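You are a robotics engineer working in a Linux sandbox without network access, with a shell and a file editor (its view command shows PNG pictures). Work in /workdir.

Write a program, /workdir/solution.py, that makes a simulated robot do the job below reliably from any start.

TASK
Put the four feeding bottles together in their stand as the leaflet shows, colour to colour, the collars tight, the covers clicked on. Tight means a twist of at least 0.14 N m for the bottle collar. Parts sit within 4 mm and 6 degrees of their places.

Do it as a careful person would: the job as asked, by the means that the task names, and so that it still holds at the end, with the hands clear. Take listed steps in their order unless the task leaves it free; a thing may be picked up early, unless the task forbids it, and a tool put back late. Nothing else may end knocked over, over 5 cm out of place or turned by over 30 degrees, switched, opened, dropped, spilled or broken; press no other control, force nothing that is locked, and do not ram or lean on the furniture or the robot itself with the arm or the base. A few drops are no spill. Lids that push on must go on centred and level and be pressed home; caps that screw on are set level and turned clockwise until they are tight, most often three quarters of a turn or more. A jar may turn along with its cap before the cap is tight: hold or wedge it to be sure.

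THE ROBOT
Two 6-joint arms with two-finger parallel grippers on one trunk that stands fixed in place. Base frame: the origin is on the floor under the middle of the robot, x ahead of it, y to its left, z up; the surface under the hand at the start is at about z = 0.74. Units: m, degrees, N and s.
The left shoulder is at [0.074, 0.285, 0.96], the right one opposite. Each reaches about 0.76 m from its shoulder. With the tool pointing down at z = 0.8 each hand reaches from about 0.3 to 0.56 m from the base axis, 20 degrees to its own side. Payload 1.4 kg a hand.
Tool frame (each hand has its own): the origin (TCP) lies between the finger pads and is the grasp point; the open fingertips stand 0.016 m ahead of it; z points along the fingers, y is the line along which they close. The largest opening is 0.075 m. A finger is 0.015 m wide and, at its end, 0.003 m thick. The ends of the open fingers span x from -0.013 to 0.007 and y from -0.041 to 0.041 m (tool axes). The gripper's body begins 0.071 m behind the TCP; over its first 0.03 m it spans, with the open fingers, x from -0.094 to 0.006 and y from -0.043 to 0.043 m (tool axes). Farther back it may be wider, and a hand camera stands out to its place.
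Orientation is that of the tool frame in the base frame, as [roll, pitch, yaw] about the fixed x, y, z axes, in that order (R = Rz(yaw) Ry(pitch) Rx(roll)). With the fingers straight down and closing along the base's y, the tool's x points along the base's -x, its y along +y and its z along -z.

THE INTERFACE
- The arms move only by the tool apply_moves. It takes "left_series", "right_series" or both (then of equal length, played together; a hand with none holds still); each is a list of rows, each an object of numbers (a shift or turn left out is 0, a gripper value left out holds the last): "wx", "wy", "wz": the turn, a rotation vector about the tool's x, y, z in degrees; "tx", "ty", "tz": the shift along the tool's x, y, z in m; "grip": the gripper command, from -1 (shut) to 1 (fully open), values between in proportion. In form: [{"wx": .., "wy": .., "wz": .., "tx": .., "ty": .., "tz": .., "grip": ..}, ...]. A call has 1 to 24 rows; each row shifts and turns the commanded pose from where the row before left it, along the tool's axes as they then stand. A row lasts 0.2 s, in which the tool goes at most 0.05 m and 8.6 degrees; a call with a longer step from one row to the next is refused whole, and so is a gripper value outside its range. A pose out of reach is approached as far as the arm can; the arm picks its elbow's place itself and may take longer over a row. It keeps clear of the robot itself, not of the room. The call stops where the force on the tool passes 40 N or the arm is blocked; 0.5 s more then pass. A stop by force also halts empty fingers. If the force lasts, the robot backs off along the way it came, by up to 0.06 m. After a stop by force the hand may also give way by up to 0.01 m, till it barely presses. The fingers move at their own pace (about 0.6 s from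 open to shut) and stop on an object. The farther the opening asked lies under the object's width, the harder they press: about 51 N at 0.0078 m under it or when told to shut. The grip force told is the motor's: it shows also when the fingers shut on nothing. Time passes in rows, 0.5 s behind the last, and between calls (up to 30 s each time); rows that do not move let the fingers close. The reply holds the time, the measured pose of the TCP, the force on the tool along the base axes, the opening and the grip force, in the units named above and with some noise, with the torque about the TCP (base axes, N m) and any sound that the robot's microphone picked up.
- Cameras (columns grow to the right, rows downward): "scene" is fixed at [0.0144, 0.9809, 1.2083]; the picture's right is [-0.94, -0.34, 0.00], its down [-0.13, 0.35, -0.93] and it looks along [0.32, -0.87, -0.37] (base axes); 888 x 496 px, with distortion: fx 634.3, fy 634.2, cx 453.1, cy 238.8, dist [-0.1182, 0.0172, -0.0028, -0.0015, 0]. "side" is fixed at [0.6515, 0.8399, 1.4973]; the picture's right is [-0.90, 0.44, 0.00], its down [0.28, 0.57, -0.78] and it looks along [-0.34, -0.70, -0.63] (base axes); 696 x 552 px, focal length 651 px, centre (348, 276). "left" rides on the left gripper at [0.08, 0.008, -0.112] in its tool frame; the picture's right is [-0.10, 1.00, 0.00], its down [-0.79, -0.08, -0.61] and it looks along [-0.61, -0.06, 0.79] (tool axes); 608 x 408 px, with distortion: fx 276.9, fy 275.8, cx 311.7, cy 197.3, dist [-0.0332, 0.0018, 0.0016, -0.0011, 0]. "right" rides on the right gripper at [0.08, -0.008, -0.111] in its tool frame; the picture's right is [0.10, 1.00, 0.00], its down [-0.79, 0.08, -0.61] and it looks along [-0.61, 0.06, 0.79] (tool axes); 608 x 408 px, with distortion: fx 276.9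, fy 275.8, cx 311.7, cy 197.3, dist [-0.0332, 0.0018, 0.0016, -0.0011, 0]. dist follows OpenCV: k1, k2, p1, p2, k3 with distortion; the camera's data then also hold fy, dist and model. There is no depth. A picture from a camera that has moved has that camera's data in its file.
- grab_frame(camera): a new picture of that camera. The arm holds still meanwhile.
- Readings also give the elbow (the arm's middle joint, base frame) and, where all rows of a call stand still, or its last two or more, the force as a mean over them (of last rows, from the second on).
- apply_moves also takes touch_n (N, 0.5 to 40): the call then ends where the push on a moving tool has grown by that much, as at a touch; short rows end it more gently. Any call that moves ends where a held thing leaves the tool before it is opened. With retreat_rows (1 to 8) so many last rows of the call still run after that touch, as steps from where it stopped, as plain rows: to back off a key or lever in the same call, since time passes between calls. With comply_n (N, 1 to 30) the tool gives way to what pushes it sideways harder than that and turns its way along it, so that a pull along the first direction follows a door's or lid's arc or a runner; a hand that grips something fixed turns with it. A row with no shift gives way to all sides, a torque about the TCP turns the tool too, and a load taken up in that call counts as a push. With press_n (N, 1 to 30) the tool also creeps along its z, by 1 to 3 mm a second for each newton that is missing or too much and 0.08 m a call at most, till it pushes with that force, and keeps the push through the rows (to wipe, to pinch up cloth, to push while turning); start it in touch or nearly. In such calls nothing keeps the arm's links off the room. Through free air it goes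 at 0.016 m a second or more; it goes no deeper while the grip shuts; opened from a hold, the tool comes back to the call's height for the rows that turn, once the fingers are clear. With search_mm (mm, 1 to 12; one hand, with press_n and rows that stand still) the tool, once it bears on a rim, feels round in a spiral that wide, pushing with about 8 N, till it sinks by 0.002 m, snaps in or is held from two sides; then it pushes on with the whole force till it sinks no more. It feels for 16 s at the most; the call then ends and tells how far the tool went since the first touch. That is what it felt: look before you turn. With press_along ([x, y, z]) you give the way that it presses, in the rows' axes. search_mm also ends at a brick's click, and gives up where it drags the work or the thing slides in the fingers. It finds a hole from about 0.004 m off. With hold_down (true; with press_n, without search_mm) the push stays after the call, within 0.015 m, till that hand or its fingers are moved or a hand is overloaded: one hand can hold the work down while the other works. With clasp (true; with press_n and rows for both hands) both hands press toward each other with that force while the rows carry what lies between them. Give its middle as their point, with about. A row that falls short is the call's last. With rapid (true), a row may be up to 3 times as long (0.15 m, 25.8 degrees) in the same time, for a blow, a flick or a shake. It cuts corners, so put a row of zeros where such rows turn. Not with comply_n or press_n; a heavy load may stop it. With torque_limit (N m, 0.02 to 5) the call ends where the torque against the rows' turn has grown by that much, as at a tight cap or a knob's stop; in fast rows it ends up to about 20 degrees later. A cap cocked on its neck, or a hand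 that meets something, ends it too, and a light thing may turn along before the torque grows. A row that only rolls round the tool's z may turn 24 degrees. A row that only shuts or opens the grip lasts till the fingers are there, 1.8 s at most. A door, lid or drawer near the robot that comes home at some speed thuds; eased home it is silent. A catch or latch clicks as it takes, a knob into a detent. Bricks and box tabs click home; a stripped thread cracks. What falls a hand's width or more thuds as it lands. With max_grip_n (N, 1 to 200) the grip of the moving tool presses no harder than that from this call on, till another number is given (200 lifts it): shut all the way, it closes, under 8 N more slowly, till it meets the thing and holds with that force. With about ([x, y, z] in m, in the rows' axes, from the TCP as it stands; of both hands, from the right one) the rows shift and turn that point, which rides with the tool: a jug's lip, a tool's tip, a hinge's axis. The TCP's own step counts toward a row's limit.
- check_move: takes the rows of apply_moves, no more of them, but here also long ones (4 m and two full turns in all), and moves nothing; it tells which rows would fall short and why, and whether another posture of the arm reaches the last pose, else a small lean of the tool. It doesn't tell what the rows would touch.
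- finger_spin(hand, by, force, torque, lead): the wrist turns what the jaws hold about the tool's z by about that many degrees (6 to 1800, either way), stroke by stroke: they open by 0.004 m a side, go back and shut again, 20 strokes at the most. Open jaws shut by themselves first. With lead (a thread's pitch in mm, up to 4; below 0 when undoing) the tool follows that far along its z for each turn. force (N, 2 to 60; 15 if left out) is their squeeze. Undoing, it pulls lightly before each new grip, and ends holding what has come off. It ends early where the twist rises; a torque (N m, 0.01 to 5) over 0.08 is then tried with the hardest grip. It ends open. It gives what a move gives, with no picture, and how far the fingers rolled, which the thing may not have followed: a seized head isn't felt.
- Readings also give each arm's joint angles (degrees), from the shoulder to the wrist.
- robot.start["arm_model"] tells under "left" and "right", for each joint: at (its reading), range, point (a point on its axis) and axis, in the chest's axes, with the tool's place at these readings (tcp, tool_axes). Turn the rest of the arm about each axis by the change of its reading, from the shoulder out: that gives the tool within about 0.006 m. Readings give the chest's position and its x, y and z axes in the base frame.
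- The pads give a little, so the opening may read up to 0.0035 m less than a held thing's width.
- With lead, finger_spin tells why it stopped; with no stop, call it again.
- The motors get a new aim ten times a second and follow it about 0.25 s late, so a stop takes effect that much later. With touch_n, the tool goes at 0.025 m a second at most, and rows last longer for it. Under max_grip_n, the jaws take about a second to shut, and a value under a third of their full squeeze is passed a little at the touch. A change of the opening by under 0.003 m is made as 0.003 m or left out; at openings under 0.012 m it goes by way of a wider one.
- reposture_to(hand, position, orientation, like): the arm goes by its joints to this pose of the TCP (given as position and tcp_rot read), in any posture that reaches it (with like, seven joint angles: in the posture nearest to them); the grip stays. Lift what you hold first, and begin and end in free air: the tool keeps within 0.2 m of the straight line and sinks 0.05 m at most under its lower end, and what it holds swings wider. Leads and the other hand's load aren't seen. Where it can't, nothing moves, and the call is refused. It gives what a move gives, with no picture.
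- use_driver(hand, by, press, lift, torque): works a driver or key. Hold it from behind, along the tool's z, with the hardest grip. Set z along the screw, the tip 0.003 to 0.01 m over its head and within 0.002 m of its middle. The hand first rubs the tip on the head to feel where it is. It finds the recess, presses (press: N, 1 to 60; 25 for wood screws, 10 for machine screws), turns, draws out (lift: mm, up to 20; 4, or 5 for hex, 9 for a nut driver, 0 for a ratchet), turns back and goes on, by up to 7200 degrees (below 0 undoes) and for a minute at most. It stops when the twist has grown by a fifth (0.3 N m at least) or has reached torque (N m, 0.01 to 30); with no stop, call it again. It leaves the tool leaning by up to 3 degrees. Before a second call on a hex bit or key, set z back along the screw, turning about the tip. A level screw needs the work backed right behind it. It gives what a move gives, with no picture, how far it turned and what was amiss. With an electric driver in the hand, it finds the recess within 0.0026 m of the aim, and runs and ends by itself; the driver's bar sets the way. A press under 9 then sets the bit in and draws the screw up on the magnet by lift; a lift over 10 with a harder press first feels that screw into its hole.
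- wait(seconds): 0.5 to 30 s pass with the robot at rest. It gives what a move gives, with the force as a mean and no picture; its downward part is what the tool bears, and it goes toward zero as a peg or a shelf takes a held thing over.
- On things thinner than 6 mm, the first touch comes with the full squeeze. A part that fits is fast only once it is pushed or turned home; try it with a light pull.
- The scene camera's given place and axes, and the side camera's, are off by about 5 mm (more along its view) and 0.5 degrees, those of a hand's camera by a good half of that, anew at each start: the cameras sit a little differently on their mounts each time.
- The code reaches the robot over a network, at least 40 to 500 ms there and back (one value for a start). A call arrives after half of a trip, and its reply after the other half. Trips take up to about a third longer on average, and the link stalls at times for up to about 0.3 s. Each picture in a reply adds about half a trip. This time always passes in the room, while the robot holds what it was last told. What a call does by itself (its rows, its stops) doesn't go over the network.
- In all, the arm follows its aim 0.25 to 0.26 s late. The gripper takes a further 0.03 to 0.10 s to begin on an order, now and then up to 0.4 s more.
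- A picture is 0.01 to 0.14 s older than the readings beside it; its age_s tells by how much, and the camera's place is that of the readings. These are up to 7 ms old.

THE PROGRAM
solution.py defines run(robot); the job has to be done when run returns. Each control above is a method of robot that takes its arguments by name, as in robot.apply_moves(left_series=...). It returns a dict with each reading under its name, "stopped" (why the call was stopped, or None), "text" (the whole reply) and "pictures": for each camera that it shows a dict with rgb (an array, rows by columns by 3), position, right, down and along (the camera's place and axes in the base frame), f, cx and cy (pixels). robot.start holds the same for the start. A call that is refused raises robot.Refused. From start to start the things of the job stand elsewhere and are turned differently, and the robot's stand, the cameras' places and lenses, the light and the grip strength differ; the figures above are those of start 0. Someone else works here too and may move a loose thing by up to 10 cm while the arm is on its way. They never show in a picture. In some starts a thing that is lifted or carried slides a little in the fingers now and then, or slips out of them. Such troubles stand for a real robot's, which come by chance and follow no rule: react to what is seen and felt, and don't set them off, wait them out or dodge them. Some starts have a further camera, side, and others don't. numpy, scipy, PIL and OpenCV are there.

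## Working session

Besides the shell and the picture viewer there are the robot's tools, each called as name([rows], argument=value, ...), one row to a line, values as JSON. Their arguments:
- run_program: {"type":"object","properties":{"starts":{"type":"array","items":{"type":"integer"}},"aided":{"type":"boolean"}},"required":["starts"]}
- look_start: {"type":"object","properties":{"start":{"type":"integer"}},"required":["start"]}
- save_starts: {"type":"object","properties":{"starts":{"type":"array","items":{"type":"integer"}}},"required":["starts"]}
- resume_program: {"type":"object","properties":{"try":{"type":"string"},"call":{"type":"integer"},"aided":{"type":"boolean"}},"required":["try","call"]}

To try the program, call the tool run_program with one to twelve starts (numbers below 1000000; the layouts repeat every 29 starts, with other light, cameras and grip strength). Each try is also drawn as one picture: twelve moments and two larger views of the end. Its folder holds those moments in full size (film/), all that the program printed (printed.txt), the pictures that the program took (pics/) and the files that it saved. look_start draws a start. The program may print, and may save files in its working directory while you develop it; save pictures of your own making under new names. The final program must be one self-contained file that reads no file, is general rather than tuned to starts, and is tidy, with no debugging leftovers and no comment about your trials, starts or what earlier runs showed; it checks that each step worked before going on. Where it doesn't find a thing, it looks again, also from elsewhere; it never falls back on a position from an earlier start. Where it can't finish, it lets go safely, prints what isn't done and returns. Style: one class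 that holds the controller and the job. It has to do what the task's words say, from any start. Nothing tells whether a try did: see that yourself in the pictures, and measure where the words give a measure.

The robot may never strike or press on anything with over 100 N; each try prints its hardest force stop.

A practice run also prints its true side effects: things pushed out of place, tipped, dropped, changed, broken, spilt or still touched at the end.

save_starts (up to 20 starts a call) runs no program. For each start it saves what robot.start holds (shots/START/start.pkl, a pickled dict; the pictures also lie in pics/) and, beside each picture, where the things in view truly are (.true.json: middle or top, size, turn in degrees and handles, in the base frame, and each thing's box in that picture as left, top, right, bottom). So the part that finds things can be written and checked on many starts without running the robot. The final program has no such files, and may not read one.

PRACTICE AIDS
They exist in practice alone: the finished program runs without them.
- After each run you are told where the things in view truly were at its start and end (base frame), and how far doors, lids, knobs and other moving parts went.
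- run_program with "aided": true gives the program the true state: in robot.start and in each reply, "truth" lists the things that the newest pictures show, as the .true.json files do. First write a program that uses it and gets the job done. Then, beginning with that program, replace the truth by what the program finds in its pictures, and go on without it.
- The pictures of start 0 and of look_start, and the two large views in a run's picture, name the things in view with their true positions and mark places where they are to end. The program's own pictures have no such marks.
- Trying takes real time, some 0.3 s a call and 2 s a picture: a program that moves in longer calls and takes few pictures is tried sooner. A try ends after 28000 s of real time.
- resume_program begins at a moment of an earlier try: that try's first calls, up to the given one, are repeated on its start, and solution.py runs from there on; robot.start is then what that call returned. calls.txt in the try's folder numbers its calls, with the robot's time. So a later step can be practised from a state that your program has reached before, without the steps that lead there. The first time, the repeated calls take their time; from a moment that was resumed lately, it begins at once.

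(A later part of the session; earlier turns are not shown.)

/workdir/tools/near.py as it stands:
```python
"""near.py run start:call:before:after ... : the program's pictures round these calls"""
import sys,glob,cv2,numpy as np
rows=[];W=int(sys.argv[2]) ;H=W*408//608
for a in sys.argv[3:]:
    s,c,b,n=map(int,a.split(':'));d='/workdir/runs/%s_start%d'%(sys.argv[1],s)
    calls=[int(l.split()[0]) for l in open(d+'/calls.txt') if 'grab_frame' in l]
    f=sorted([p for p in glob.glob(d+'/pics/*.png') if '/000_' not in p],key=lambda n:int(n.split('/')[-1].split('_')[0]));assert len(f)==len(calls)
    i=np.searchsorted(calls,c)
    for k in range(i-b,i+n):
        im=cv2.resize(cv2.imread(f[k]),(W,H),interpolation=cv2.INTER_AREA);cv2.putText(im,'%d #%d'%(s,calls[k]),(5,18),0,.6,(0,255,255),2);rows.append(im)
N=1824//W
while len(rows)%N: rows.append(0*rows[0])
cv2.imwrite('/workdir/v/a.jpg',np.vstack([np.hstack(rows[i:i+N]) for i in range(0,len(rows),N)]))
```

View /workdir/v/a.jpg

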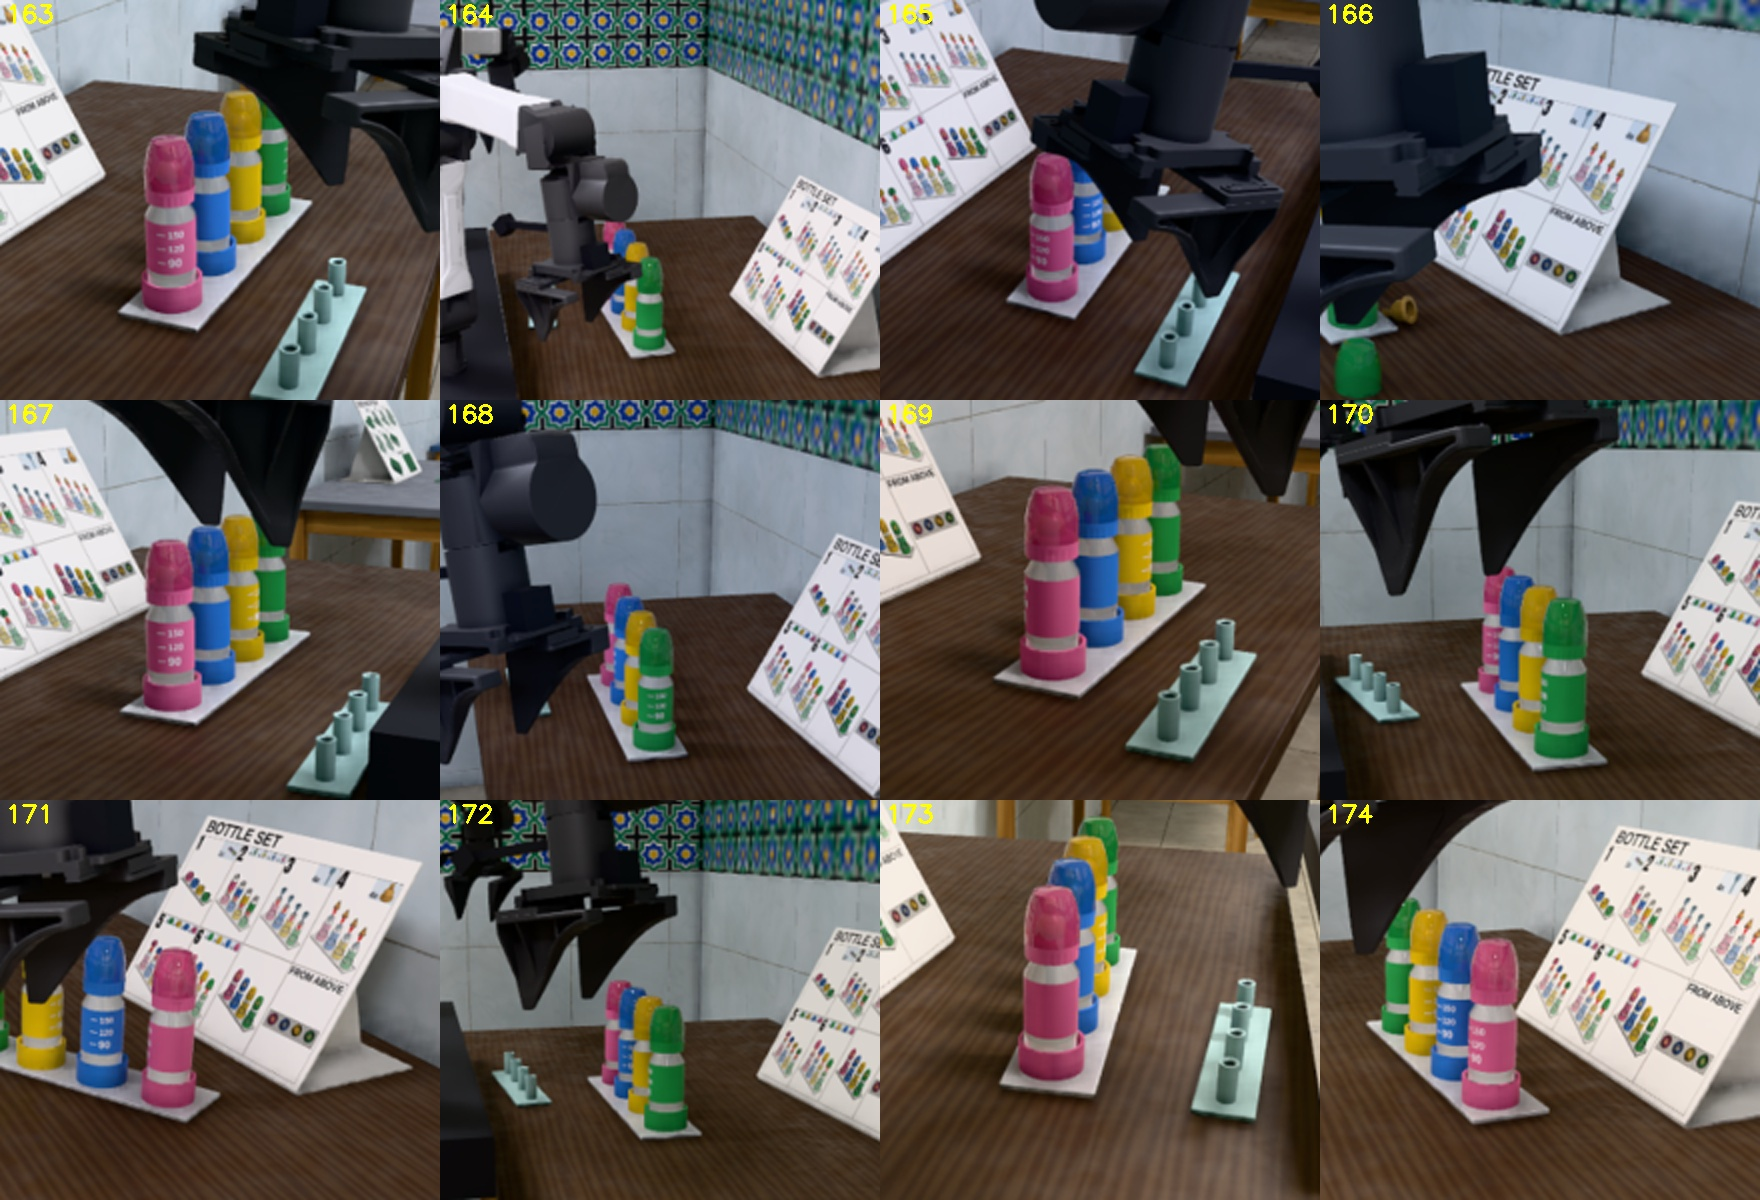

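```bash
cd /workdir; cat src/i_job.py; cat src/h_handle.py
```

```text
    # ------------------------------------------------------------ screwing and pressing

    def wedged(self, poses, ring, leans):
        """Poses that go along with a bottle as it is leant in its ring by these rotation vectors."""
        lift = 0.02 * np.sin(np.minimum(norm(leans), 7 * DEG))
        return shifted(swung(poses, self.stack(ring)[0].foot + 0.016 * UP, leans), np.multiply.outer(lift, UP))

    def bearing_costs(self, hand, poses, way, gap, point, force, skip=()):
        """The costs of poses in which a point of the tool is to push, as the wrist gives way to that."""
        give = np.abs(yielding(self.solve(hand, poses), point, force)[..., 3:]).max(-1) / DEG
        strain = (give / 7) ** 2 + np.select([give < 10, give < 12.5], [0, TIGHT_SPOT], np.inf)
        return self.costs(hand, poses, way, gap, skip) + strain

    def side_pushes(self, ring, size):
        """Level pushes of that size, each with a cost. They go more along the stand than across, not to tip it."""
        pose = self.stand()[0]
        inward = pose[:3, 1] * np.sign(pose[:3, 1] @ (pose[:3, 3] - ring.foot))
        ways = [(0, 0), (180, 0.3), (45, 1), (-45, 1), (135, 1.2), (-135, 1.2)] if size else [(0, 0)]
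        return [(size * turn(2, angle * DEG) @ inward, cost) for angle, cost in ways]

    def choose_stroke(self, collar, force, push, longest):
        """The best clockwise stroke round a collar, bearing down with that force or less and pushing it aside."""
        grip, best = GRIPS["collar"][0], Record(cost=np.inf)
        centre = self.seat(collar)[0] + grip.height * UP
        tilts = np.arange(-55, 56, 5) * DEG
        poses = poses_round(centre, UP, tilts, PINCH)
        for down, penalty in ((force, 0), (0.85 * force, 3), (0.7 * force, 6)):
            for hand in SIDE if best.cost > penalty + 5 else []:
                upright = self.bearing_costs(hand, poses, 0.04 * UP, 0.06, PINCH, -down * UP) + np.c_[tilts] ** 2
                for side, cost in self.side_pushes(collar.ring, push):
                    cost, lean = cost + upright + penalty, WEDGE * np.cross(UP, unit(side))
                    if push and cost.min() + 2.5 < best.cost:
                        cost += self.bearing_costs(hand, self.wedged(poses, collar.ring, lean), 0 * UP, grip.width,
                                                   PINCH, side - down * UP, self.stack(collar.ring)) / 2
                    worst = cost
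                    for steps in range(1, round(longest / SPINS[1]) + 1):
                        worst = np.maximum(worst, np.roll(cost, steps, 1))
                        total = worst.min() + 2.5 * longest / SPINS[steps]
                        if steps > 1 and total < best.cost:
                            pose = shifted(poses.reshape(-1, 4, 4)[worst.argmin()], -centre)
                            best = Record(cost=total, hand=hand, force=down, push=side, lean=lean, pose=pose,
                                          angle=SPINS[steps])
        if not np.isfinite(best.cost):
            raise RuntimeError("no hand can turn it")
        return best

    def turn_collar(self, collar, stroke, start):
        """Grips the collar, turns it through one stroke and lets go. It is tight if it stops the wrist twice."""
        hand, centre = stroke.hand, carry(start, PINCH[None])[0]

        def sweep(first, last, rows, **options):
            """Moves between two states: the angle turned, the share of the bottle's lean, and the push."""
            angle, share, force = np.linspace(first, last, rows + 1)[1:].T
            poses = self.wedged(swung(start, centre, -np.c_[angle] * UP), collar.ring, np.c_[share] * stroke.lean)
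            return self.bear(hand, poses, PINCH, force, np.c_[share] * stroke.push / stroke.force - UP, **options)

        self.set_gap(hand, 0, 40)
        if abs(self.gap(hand) - GRIPS["collar"][0].width) > 0.005:
            raise RuntimeError("the fingers have missed it")
        sweep((0, 0, 0), (0, 0, stroke.force), 5)
        wedge, angle, stops = stroke.lean.any(), 0.0, 0
        if wedge:
            sweep((0, 0, stroke.force), (0, 1, stroke.force), 6)
        while True:
            rows = int((stroke.angle - angle) / ((3.3 if wedge else 7) * DEG)) + 1
            stop = sweep((angle, 1, stroke.force), (stroke.angle, 1, stroke.force), rows, torque_limit=TIGHT_TORQUE)
            turned = (start[:3, :3] @ self.tool(hand)[:3, :3].T @ rotation(stroke.lean))[:2, 0]
            angle = (np.arctan2(turned[1], turned[0]) + 1) % (2 * np.pi) - 1
            stops += "torque" in str(stop)
            if stops == 2 or "torque" not in str(stop) or angle > stroke.angle - 5 * DEG:
                break
            sweep((angle, 1, 0), (angle, 1, stroke.force), 5)
        force = 0 if stop else stroke.force
        if wedge:
            sweep((angle, 1, force), (angle, 0, force), 4)
        sweep((angle, 0, force), (angle, 0, 0), 4 if force else 1)
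        self.set_gap(hand, 0.06)
        back = np.linspace(angle, 0, 2 + int(abs(angle) / (7.5 * DEG)))
        self.go(hand, self.solve(hand, swung(start, centre, -np.c_[back] * UP)))
        return stops == 2

    def screw(self, collar, stroke, angle):
        """Turns a collar stroke by stroke till it is tight, by that angle at most. Returns whether it is tight."""
        hand, stack = stroke.hand, self.stack(collar.ring)

        def start(height=0.0):
            return shifted(stroke.pose, self.seat(collar)[0] + (GRIPS["collar"][0].height - 0.002 + height) * UP)

        self.park(other_hand(hand))
        self.set_gap(hand, 0.06)
        if norm(self.miss(hand, start())[0]) > 0.005 or self.miss(hand, start())[1] > 3 * DEG:
            self.travel(hand, self.solve(hand, start(0.04)))
            self.look(hand)
            self.settle(hand, start(0.03), 0.002)
            self.glide(hand, start(0.002), 0.012)
        tight = False
        while angle > 0 and not tight:
            self.settle(hand, start(), 0.0015)
            tight, angle = self.turn_collar(collar, stroke, start()), angle - stroke.angle
            self.unsettle(collar.ring, 1 + stroke.lean.any())
            self.doubt([collar], [0, 0, 0.0015], 0.01)
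            self.look(hand)
        self.rise(hand, 0.04)
        return tight

    def tighten(self, collar):
        """Runs the collar down with the bottle pushed on the stand, then wedges the bottle in its ring to finish."""
        self.screw(collar, self.choose_stroke(collar, 11, 0, 210 * DEG), 560 * DEG)
        if not any(self.screw(collar, self.choose_stroke(collar, 15, push, 70 * DEG), 200 * DEG) for push in (4, 5.5)):
            raise RuntimeError("it does not come tight")
        bottle = self.stack(collar.ring)[0]
        self.tie(collar, bottle, TIGHT_SEAT, [0.0005, 0.0005, 0.003], 0.04)
        self.verify(collar, fresh=True)
        if (collar.foot - bottle.foot)[2] > TIGHT_SEAT + 0.0025:
            raise RuntimeError("it has not gone down its thread")

    def click(self, cover):
        """Presses a cover home with the shut fingertips."""
        bottle = self.stack(cover.ring)[0]

        def top():
            return bottle.foot + (HANDLING["cover"].seat + PROFILES["cover"][-1, 1]) * bottle.axis

        tilts, choices = np.arange(-55, 56, 2.5) * DEG, []
        for hand in SIDE:
            for slant in (0, 0.07, 0.14):  # a push that slants outwards spares the wrist of a stretched arm
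                out = slant * unit((top() - arm_base(hand)) * [1, 1, 0])
                poses = poses_round(-0.045 * out, UP, tilts, FINGERTIP)
                cost = self.bearing_costs(hand, shifted(poses, top()), 0.04 * UP, 0, FINGERTIP, 20 * (out - UP),
                                          [cover])
                cost += 1.5 * np.c_[tilts] ** 2 + 6 * slant + self.random.uniform(0, cover.setbacks // 2)
                choices.append((cost.min(), hand, out - UP, poses.reshape(-1, 4, 4)[cost.argmin()]))
        cost, hand, way, pose = min(choices, key=lambda choice: choice[0])
        if not np.isfinite(cost):
            raise RuntimeError("no hand can press it")
        self.park(other_hand(hand))
        self.set_gap(hand, 0, 20)
        self.travel(hand, self.solve(hand, shifted(pose, top() + 0.04 * UP)))
        self.look(hand)
        self.settle(hand, shifted(pose, top() + 0.008 * UP), 0.0015)
        self.glide(hand, shifted(pose, top()), 0.004)
        for before, force in ((0, 12), (12, 24), (24, 32)):
            stopped = self.bear(hand, shifted(pose, top()), FINGERTIP, np.linspace(before, force, 5)[1:], way)
            if stopped or "snap" in self.heard:
                break
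        cover.done = "snap" in self.heard
        self.bear(hand, shifted(pose, top()), FINGERTIP, np.linspace(0 if stopped else force, 0, 6)[1:], way)
        self.rise(hand, 0.04)
        self.set_gap(hand, 0.06)
        self.unsettle(cover.ring)
        if "snap" not in self.heard:
            self.verify(cover, fresh=True)
            raise RuntimeError("it has not clicked")
        self.look(hand)

    # ------------------------------------------------------------ the job

    def seat(self, part):
        """Where a part's foot and axis belong."""
        if part.kind == "bottle":
            return part.ring.foot + PLATE * UP, UP
        bottle = self.stack(part.ring)[0]
        return bottle.foot + HANDLING[part.kind].seat * bottle.axis, bottle.axis.copy()

    def off_seat(self, part):
        """How far a part is from its seat, and by what angle."""
        foot, axis = self.seat(part)
        shift = part.foot - foot + HANDLING[part.kind].rim * (part.axis - axis)
        if part.kind == "collar":  # it may be anywhere along its thread
            shift[2] -= np.clip(shift[2], TIGHT_SEAT - HANDLING["collar"].seat, 0)
        return norm(shift), angle_between(part.axis, axis)

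    @staticmethod
    def apart(part, point):
        """How far a part's axis passes from a point, seen from above."""
        heights = np.linspace(0, PROFILES[part.kind][-1, 1], 7)
        return norm((part.foot + np.outer(heights, part.axis) - point)[:, :2]).min()

    def unsettle(self, ring, scale=1):
        """Allows for what a touch may have done to a bottle in its ring, and to the stand."""
        standing = [part for part in self.parts if self.in_stand(part)]
        self.doubt(standing, scale * np.array([0.0005, 0.0005, 0]), [0, 0, 0.004 * scale], ring.foot)
        if self.stack(ring):
            self.doubt(self.stack(ring), [0.001, 0.001, 0], 0.003)

    def expect_seated(self, part):
        """Takes a part to be on its seat, till a look tells otherwise."""
        self.unsettle(part.ring)
        if part.kind == "bottle":
            self.tie(part, part.ring, PLATE, [0.0015, 0.0015, 0.0003], 0.012)
        else:
            self.tie(part, self.stack(part.ring)[0], HANDLING[part.kind].seat, 0.0015,
                     0.015 if part.kind == "cover" else 0.035)
        part.known, part.lost, part.fitted = True, False, True

    def verify(self, part, fresh=False):
        """Makes sure that a fitted part shows on its seat. If not, it and those above it count as loose."""
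        how = HANDLING[part.kind]
        for tried in range(4):
            if fresh or tried:
                self.inspect(part.foot + GRIPS[part.kind][0].height * part.axis, 0.2)
            shift, angle = self.off_seat(part)
            seen = (part.match > 0.45 or tried > 1 and part.filled > 0.75) and part.share > 0.15
            if seen and shift < 0.005 and angle < 8 * DEG:
                return
            self.doubt([part], 0.002 * tried, 0.08 * tried, part.foot + how.rim * part.axis)
        for other in self.stack(part.ring):
            if other.index[0] >= part.index[0]:
                other.fitted = other.done = False
        part.lost = not seen
        raise RuntimeError(f"the {part.kind} does not sit in its place")

    def verify_teat(self, collar):
        """Makes sure that the teat stands out of a collar, which centres it and may hide much of its outline."""
        bottle, _, teat = self.stack(collar.ring)[:3]
        for _ in range(6):
            if teat.match > 0.5:
                return
            self.tie(teat, bottle, HANDLING["teat"].seat, 0.0015, 0.015)
            self.inspect(teat.foot + GRIPS["teat"][0].height * teat.axis, 0.2)
        raise RuntimeError("the teat does not show in it")

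    def make_way(self, others):
        """Takes the first of these parts that a hand can get at to a free spot. Returns whether there was one."""
        for other in others:
            plan = self.plan(other, aside=True)
            if np.isfinite(plan.cost):
                self.pick(other, plan)
                self.lay_down(other, plan.spot)
                return True
        return False

    def bring(self, part):
        """Takes a part to its seat, or a step nearer to it. Returns whether it is there."""
        shift, angle = self.off_seat(part)
        if shift > 0.004 or angle > 7 * DEG:
            loose = [other for other in self.parts[4:] if other is not part and not (other.lost or other.fitted)]
            if self.make_way(other for other in loose if self.apart(other, part.ring.foot) < 0.03 or (
                    part.kind == "bottle" != other.kind and not part.setbacks // 3 and self.walled_in(other))):
                return False
            plan = self.plan(part)
            if plan.cost > TIGHT_SPOT and self.make_way(
                    other for other in loose if self.in_the_way(other, part, plan.cost)):
                return False
            if not np.isfinite(plan.cost):
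                raise RuntimeError("no hand can get it to its place")
            part.failed.append(plan)  # unless it works
            self.pick(part, plan)
            if plan.spot:
                self.lay_down(part, plan.spot)
                part.failed.pop()
                return False
            self.put(part, lambda: self.seat(part), HANDLING[part.kind].pauses)
            self.expect_seated(part)
            self.rise(plan.hand, 0.045)
            self.look(plan.hand)
        part.fitted = True
        self.verify(part)
        return True

    def advance(self, part):
        """Does the next thing that a part needs."""
        self.heard = ""
        if not part.known and self.apart(part, part.ring.foot) < 0.015:  # it has slipped out right over its seat
            self.expect_seated(part)
            self.verify(part, fresh=True)
        for other in self.parts[4:]:
            if other.setbacks < MOST_SETBACKS and not self.search(other):
                other.setbacks += 3
        if part.lost or not self.find_stand():
            raise RuntimeError("it, or the stand, is nowhere to be seen")
        for top in self.stack(part.ring)[-1:]:
            if top.missed:  # it may have been knocked off since it was fitted
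                self.verify(top, fresh=True)
        if not part.fitted and not self.bring(part):
            part.setbacks += 0.5
            return
        if part.kind == "collar":
            self.verify_teat(part)
            self.tighten(part)
        elif part.kind == "cover":
            self.click(part)
        part.done = True

    def next_part(self):
        """Of the parts whose turn it is by the leaflet, the one in hand or else the one that is easiest to take."""
        for level, kind in enumerate(HANDLING):
            due = [part for part in self.parts if part.kind == kind and not part.done and part.setbacks < MOST_SETBACKS
                   and sum(below.done for below in self.stack(part.ring)) == level]
            due = [part for part in due if part.setbacks // 3 == min(other.setbacks for other in due) // 3]
            if len(due) > 1:
                return min(due, key=lambda part: 0 if part.setbacks or part.fitted or part.lost else min(
                    self.grasps(hand, part, GRIPS[kind][0])[1].min() for hand in SIDE))
            if due:
                return due[0]
        return None

    def share_out(self):
        """Gives each part its ring: by colour, and the vents and teats in their order from right to left."""
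        for kind in HANDLING:
            parts, rings = [part for part in self.parts if part.kind == kind], self.rings
            if parts[0].paint == parts[1].paint:
                parts, rings = (sorted(things, key=lambda thing: thing.foot[1]) for things in (parts, rings))
            for part, ring in zip(parts, rings):
                part.ring = ring

    def work(self):
        while self.knocks < MOST_KNOCKS and (part := self.next_part()):
            try:
                self.advance(part)
            except (RuntimeError, self.robot.Refused) as trouble:
                print(f"The {part.kind} for the {part.ring.paint} ring: {trouble}.")
                part.setbacks += 1
                self.recover()

    def finish(self):
        """Lets go of everything, takes the hands clear, and tells what is not done."""
        for hand in SIDE:
            try:
                self.let_go(hand)
                self.park(hand)
            except (RuntimeError, self.robot.Refused) as trouble:
                print(f"The {hand} hand is not parked: {trouble}.")
        left = [f"a {part.paint} {part.kind}" for part in self.parts[4:] if not part.done]
        print("Not done: " + ", ".join(left) + "." if left else "All four bottles are put together.")

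    def run(self):
        try:
            self.survey()
            self.share_out()
            self.work()
        except (RuntimeError, self.robot.Refused) as trouble:
            print(f"Stopped: {trouble}.")
        self.finish()


def run(robot):
    BottleJob(robot).run()

    # ------------------------------------------------------------ handling

    def pick(self, part, plan):
        """Takes a part up as planned, following it with the camera on the way in."""
        hand, pose, how, planned = plan.hand, plan.pose, HANDLING[part.kind], self.where(part)
        self.park(other_hand(hand))
        self.set_gap(hand, plan.grip.opening)
        way = way_out(pose, plan.grip)
        self.travel(hand, self.solve(hand, shifted(pose, STANDOFF * way)))
        for short, within in ((0.025, 0.003), (0.0, 0.0015)):
            self.doubt([part], [0.002, 0.002, 0], [0, 0, 0.03])
            self.look(hand)
            part.lost |= part.share > 0.4 and part.match < 0.4 and not (part.setbacks and part.filled > 0.85)
            goal = aligned(pose, *planned, *self.where(part))
            if part.lost or norm((goal - pose)[:3, 3]) > 0.008 or angle_between(planned[1], part.axis) > 10 * DEG:
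                raise RuntimeError("it is not where it was")
            try:
                self.glide(hand, shifted(goal, (short + 0.003) * way), 0.012)
                self.settle(hand, shifted(goal, short * way), within)
            except RuntimeError:
                plan.blame *= 4  # something is in the way, so the next plan should come in otherwise
                raise
        self.set_gap(hand, 0, how.force)
        if not 0.5 * plan.grip.width < self.gap(hand) < plan.grip.opening - 0.003:
            part.lost = True
            raise RuntimeError("the fingers have missed it")
        tool = self.tool(hand)
        at_stand = from_box(part.foot, *self.stand()) < 0.02 or part.foot[2] > TABLE + 0.03
        foot, axis = ([1, 0, 1] * (vector @ tool[:3, :3]) for vector in (part.foot - tool[:3, 3], part.axis))
        part.hand, part.grip, self.arms[hand].held = hand, plan.grip, part
        self.set_part(part, foot, axis, [0.001, 0.001, 0.001], 0.01)
        self.rise(hand, how.pauses[0] if at_stand else 0.03)
        self.check_hold(part)

    def check_hold(self, part, strict=True, swing=0):
        """Measures how a part lies in the fingers, where it may have swung so many degrees. Returns its slide."""
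        if self.gap(part.hand) < 0.003:
            raise RuntimeError("it has slipped out of the fingers")
        foot, axis = part.foot.copy(), part.axis.copy()
        self.doubt([part], [0.001, 0.0002, 0.001], [0.003, 0.01 + swing / 500, 0.003], PINCH)
        view = self.look(part.hand)
        if part.match < 0.75:
            self.find_in_fingers(view, part, swing)
        if part.match < 0.35:
            self.find_in_fingers(view, part, 32)
        if strict and part.match < 0.25 and part.filled < 0.6 and part.share > 0.15:
            raise RuntimeError("it does not show in the fingers")
        return max(norm(part.foot - foot), 0.05 * angle_between(part.axis, axis))

    def placing(self, part, foot, axis, drop):
        """The best tool pose in which to bring the held part down on a place; None if there is none."""
        poses = swung(aligned(self.tool(part.hand), *self.where(part), foot, axis), foot, np.c_[SPINS] * axis)
        cost = self.costs(part.hand, poses, drop * UP, part.grip.opening)
        return poses[cost.argmin()] if np.isfinite(cost.min()) else None

    def put(self, part, place, pauses, strict=True):
        """Sets the held part down where place() says, and lets go. It is checked at two heights on the way."""
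        hand, how, (high, low), nudge = part.hand, HANDLING[part.kind], pauses, NUDGES[0]

        def above(height):
            aside = turn(2, np.arctan2(-pose[0, 1], pose[1, 1])) @ nudge
            return shifted(aligned(pose, *self.where(part, pose), *place()), height * UP + aside)

        for _ in range(4):
            pose = self.placing(part, *place(), high)
            if pose is None:
                raise RuntimeError("the hand cannot put it there")
            self.travel(hand, self.solve(hand, above(high)))
            slide = self.check_hold(part, strict, 16 * (part.kind == "vent"))  # its long tube swings easily
            if strict and self.stand_lost:
                raise RuntimeError("the stand is not where it was")
            if slide < 0.005:
                break
        self.settle(hand, above(high), 0.002, part.foot)
        for tried, nudge in enumerate(NUDGES):
            self.glide(hand, above(low + 0.002), 0.015)
            self.check_hold(part, strict and part.kind != "vent", 8 * bool(tried))
            self.settle(hand, above(low), 0.0012, part.foot)
            self.glide(hand, above(0.6 * low), 0.008)
            if self.feel_down(part, above, how.press * strict) < how.proud or not strict:
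                break
            self.ease(hand)
        else:
            raise RuntimeError("it does not go down on its place")
        if part.kind == "teat":  # it goes over the vent's knob only as it gets round again
            self.set_gap(hand, self.gap(hand) + 0.0065, how.force)
            self.bear(hand, above(-0.002), part.foot, [0])
        elif part.kind == "collar" and abs(place()[1][2]) < 0.1:  # on its side, it topples unless it is quite flat
            self.set_gap(hand, 0, 1.5)
            self.bear(hand, above(-0.006), part.foot, [1, 2])
        else:
            self.ease(hand)
        self.let_go(hand)

    def feel_down(self, part, above, press):
        """Lowers the held part till it stays put under that push. Returns how high over its place it is."""
        def height():
            return -self.miss(part.hand, above(0), part.foot)[0][2]

        force, floor = 0, 0.003 if part.kind == "teat" else -0.003
        for _ in range(14):
            before = height()
            self.bear(part.hand, above(max(before - 0.005, floor - 0.003)), part.foot, [force])
            if self.gap(part.hand) < 0.003:
                raise RuntimeError("it has slipped out of the fingers")
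            stuck, caught = before - height() < 0.0018, height() > HANDLING[part.kind].proud
            if height() < floor or stuck and force >= (min(press, 1.5) if caught else press):
                break
            force = force + 1.5 if stuck else max(force - 1.5, 0)
        return height()

    def let_go(self, hand):
        """Opens the fingers; a part that they held is taken to be where it was then."""
        part = self.arms[hand].held
        if part:
            self.set_part(part, *self.where(part), 0.004, 0.1)
            part.hand = self.arms[hand].held = None
        self.set_gap(hand, part.grip.opening if part else self.gap(hand) + 0.014)

    def lay_down(self, part, planned=None):
        """Sets the held part down on the table, at the planned spot or at one that the hand can get to."""
        hand, (near, held_axis) = part.hand, self.where(part)
        tilts = RESTING_TILTS[part.kind] + [angle_between(held_axis, UP) / DEG]  # if need be, just as it is held
        spots = [planned] * bool(planned) + [spot for tilt in tilts for spot in self.free_spots(part, near, tilt)]
        for spare, (foot, axis) in product((0, 0.006, 0.015), spots):  # the hand may need room under the part
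            if self.placing(part, foot + spare * UP, axis, 0.03) is not None:
                self.put(part, lambda: (foot + spare * UP, axis), (0.03, 0.012), strict=False)
                lying = abs(axis[2]) < 0.999
                self.set_part(part, foot, axis, [0.004, 0.004, 0.0003], np.array([0.005, 0.005, 0.1]) * lying)
                self.rise(hand, 0.05)
                self.look(hand)
                part.lost |= (lying or spare > 0) and part.match < 0.6
                return
        raise RuntimeError("there is no room to set it down")

    def free_hand(self, hand):
        """After a setback: opens the fingers, lifts the hand clear, and lays down what it still holds."""
        part = self.arms[hand].held
        self.call("wait", seconds=0.5)
        if part and self.gap(hand) < 0.003:
            self.let_go(hand)
            part.known, part.lost, part.foot[2] = False, True, TABLE
        elif not part and self.reply[hand + "_gripper_force"] > 2:
            self.let_go(hand)
        if self.tool(hand)[2, 3] < TABLE + 0.22:
            self.rise(hand, HANDLING[part.kind].pauses[0] if self.arms[hand].held else 0.05)
        if self.arms[hand].held:
            self.check_hold(part, False, 16)
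            self.lay_down(part)

    def recover(self):
        for hand, arm in self.arms.items():
            for _ in range(3):
                try:
                    self.free_hand(hand)
                    break
                except (RuntimeError, self.robot.Refused) as trouble:
                    print(f"The {hand} hand is not free yet: {trouble}.")
            if arm.held:
                arm.held.lost = True
                self.let_go(hand)
```

```bash
cd /workdir; sed -n 560,760p runs/054_start166/calls.txt | cut -c1-150 | awk '{printf "%s | ", $0} NR%3==0{print ""}'
```

```text
560 923.4 s apply_moves | 561 923.6 s grab_frame | 562 924.9 s apply_moves | 
563 926.8 s apply_moves | 564 928.5 s apply_moves | 565 934.1 s apply_moves | 
566 936.2 s apply_moves | 567 937.7 s apply_moves | 568 938.9 s apply_moves | 
569 944.4 s apply_moves | 570 946.2 s apply_moves | 571 946.4 s grab_frame | 
572 948.7 s apply_moves | 573 950.4 s apply_moves | 574 956.8 s apply_moves | 
575 958.9 s apply_moves | 576 960.5 s apply_moves | 577 961.6 s apply_moves | 
578 967.3 s apply_moves | 579 969.0 s apply_moves | 580 969.3 s grab_frame | 
581 971.0 s apply_moves | 582 972.8 s apply_moves | 583 976.6 s apply_moves | 
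584 976.9 s grab_frame | 585 978.7 s apply_moves | 586 979.6 s apply_moves | 
587 981.0 s apply_moves | 588 982.0 s apply_moves | 589 983.8 s apply_moves | 
590 985.6 s apply_moves | 591 987.5 s apply_moves | 592 993.5 s apply_moves | 
593 995.2 s apply_moves | 594 996.5 s apply_moves | 595 998.0 s apply_moves | 
596 999.0 s apply_moves | 597 999.9 s apply_moves | 598 1002.1 s apply_moves | 
599 1002.3 s grab_frame | 600 1004.2 s apply_moves | 601 1006.5 s apply_moves | 
602 1006.7 s grab_frame | 603 1011.1 s apply_moves | 604 1012.0 s apply_moves | 
605 1015.6 s apply_moves | 606 1015.8 s grab_frame | 607 1017.4 s apply_moves | 
608 1017.6 s grab_frame | 609 1019.0 s apply_moves | 610 1019.9 s apply_moves | 
611 1020.9 s apply_moves | 612 1021.9 s apply_moves | 613 1023.8 s apply_moves | 
614 1025.2 s apply_moves | 615 1025.4 s grab_frame | 616 1029.0 s apply_moves | 
617 1029.2 s grab_frame | 618 1030.8 s apply_moves | 619 1032.1 s apply_moves | 
620 1032.4 s grab_frame | 621 1033.9 s apply_moves | 622 1034.8 s apply_moves | 
623 1035.9 s apply_moves | 624 1036.9 s apply_moves | 625 1037.8 s apply_moves | 
626 1038.8 s apply_moves | 627 1039.7 s apply_moves | 628 1041.0 s apply_moves | 
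629 1041.9 s apply_moves | 630 1042.9 s apply_moves | 631 1044.0 s apply_moves | 
632 1045.1 s apply_moves | 633 1046.3 s apply_moves | 634 1047.4 s apply_moves | 
635 1047.7 s grab_frame | 636 1049.2 s apply_moves | 637 1050.2 s apply_moves | 
638 1051.2 s apply_moves | 639 1052.1 s apply_moves | 640 1053.0 s apply_moves | 
641 1054.0 s apply_moves | 642 1054.9 s apply_moves | 643 1056.1 s apply_moves | 
644 1057.0 s apply_moves | 645 1058.0 s apply_moves | 646 1059.1 s apply_moves | 
647 1060.1 s apply_moves | 648 1060.3 s grab_frame | 649 1061.8 s apply_moves | 
650 1062.8 s apply_moves | 651 1063.7 s apply_moves | 652 1064.7 s apply_moves | 
653 1065.6 s apply_moves | 654 1066.6 s apply_moves | 655 1067.5 s apply_moves | 
656 1068.7 s apply_moves | 657 1069.6 s apply_moves | 658 1070.6 s apply_moves | 
659 1071.6 s apply_moves | 660 1072.8 s apply_moves | 661 1073.7 s apply_moves | 
662 1074.8 s apply_moves | 663 1076.0 s apply_moves | 664 1077.1 s apply_moves | 
665 1077.4 s grab_frame | 666 1080.4 s apply_moves | 667 1081.3 s apply_moves | 
668 1082.3 s apply_moves | 669 1083.2 s apply_moves | 670 1084.2 s apply_moves | 
671 1085.3 s apply_moves | 672 1086.3 s apply_moves | 673 1087.5 s apply_moves | 
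674 1088.6 s apply_moves | 675 1089.8 s apply_moves | 676 1090.0 s grab_frame | 
677 1091.5 s apply_moves | 678 1092.7 s apply_moves | 679 1093.7 s apply_moves | 
680 1094.8 s apply_moves | 681 1096.0 s apply_moves | 682 1097.1 s apply_moves | 
683 1097.4 s grab_frame | 684 1098.8 s apply_moves | 685 1100.0 s apply_moves | 
686 1101.2 s apply_moves | 687 1102.3 s apply_moves | 688 1103.5 s apply_moves | 
689 1104.7 s wait | 690 1106.0 s wait | 691 1107.5 s apply_moves | 
692 1107.8 s grab_frame | 693 1112.9 s apply_moves | 694 1113.2 s grab_frame | 
695 1114.4 s apply_moves | 696 1115.4 s apply_moves | 697 1116.5 s apply_moves | 
698 1116.8 s grab_frame | 699 1118.0 s apply_moves | 700 1118.9 s apply_moves | 
701 1120.0 s apply_moves | 702 1120.9 s apply_moves | 703 1121.9 s apply_moves | 
704 1122.8 s apply_moves | 705 1123.8 s apply_moves | 706 1125.2 s apply_moves | 
707 1126.4 s apply_moves | 708 1128.0 s apply_moves | 709 1129.5 s apply_moves | 
710 1129.8 s grab_frame | 711 1133.5 s apply_moves | 712 1133.8 s grab_frame | 
713 1138.9 s apply_moves | 714 1143.1 s apply_moves | 715 1143.3 s grab_frame | 
716 1145.8 s apply_moves | 717 1146.0 s grab_frame | 718 1150.8 s apply_moves | 
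719 1155.0 s apply_moves | 720 1155.3 s grab_frame | 721 1157.0 s wait | 
722 1158.3 s wait | 723 1162.5 s apply_moves | 724 1168.2 s apply_moves | 
725 1170.1 s apply_moves | 726 1170.4 s grab_frame | 727 1178.2 s apply_moves | 
728 1180.2 s apply_moves | 729 1183.8 s apply_moves | 730 1184.0 s grab_frame | 
731 1190.3 s apply_moves | 732 1190.6 s grab_frame | 733 1195.0 s wait | 
734 1196.3 s wait | 735 1197.6 s apply_moves | 736 1201.5 s wait | 
737 1202.8 s wait | 738 1204.3 s apply_moves | 739 1208.5 s wait | 
740 1209.8 s wait | 741 1211.3 s apply_moves | 742 1215.4 s wait | 
743 1216.6 s wait | 744 1220.4 s wait | 745 1221.7 s wait | 
746 1225.5 s wait | 747 1226.8 s wait | 748 1230.7 s wait | 
749 1231.9 s wait | 750 1236.1 s wait | 751 1237.4 s wait | 
752 1241.6 s wait | 753 1242.8 s wait | 754 1245.0 s apply_moves | 
755 1247.6 s apply_moves | 756 1247.8 s grab_frame | 757 1249.7 s apply_moves | 
758 1250.7 s apply_moves | 759 1250.9 s grab_frame | 760 1252.3 s apply_moves | 
```

```bash
cd /workdir; python3 tools/near.py 054 456 166:689:11:9
```

```text
(no output)
```

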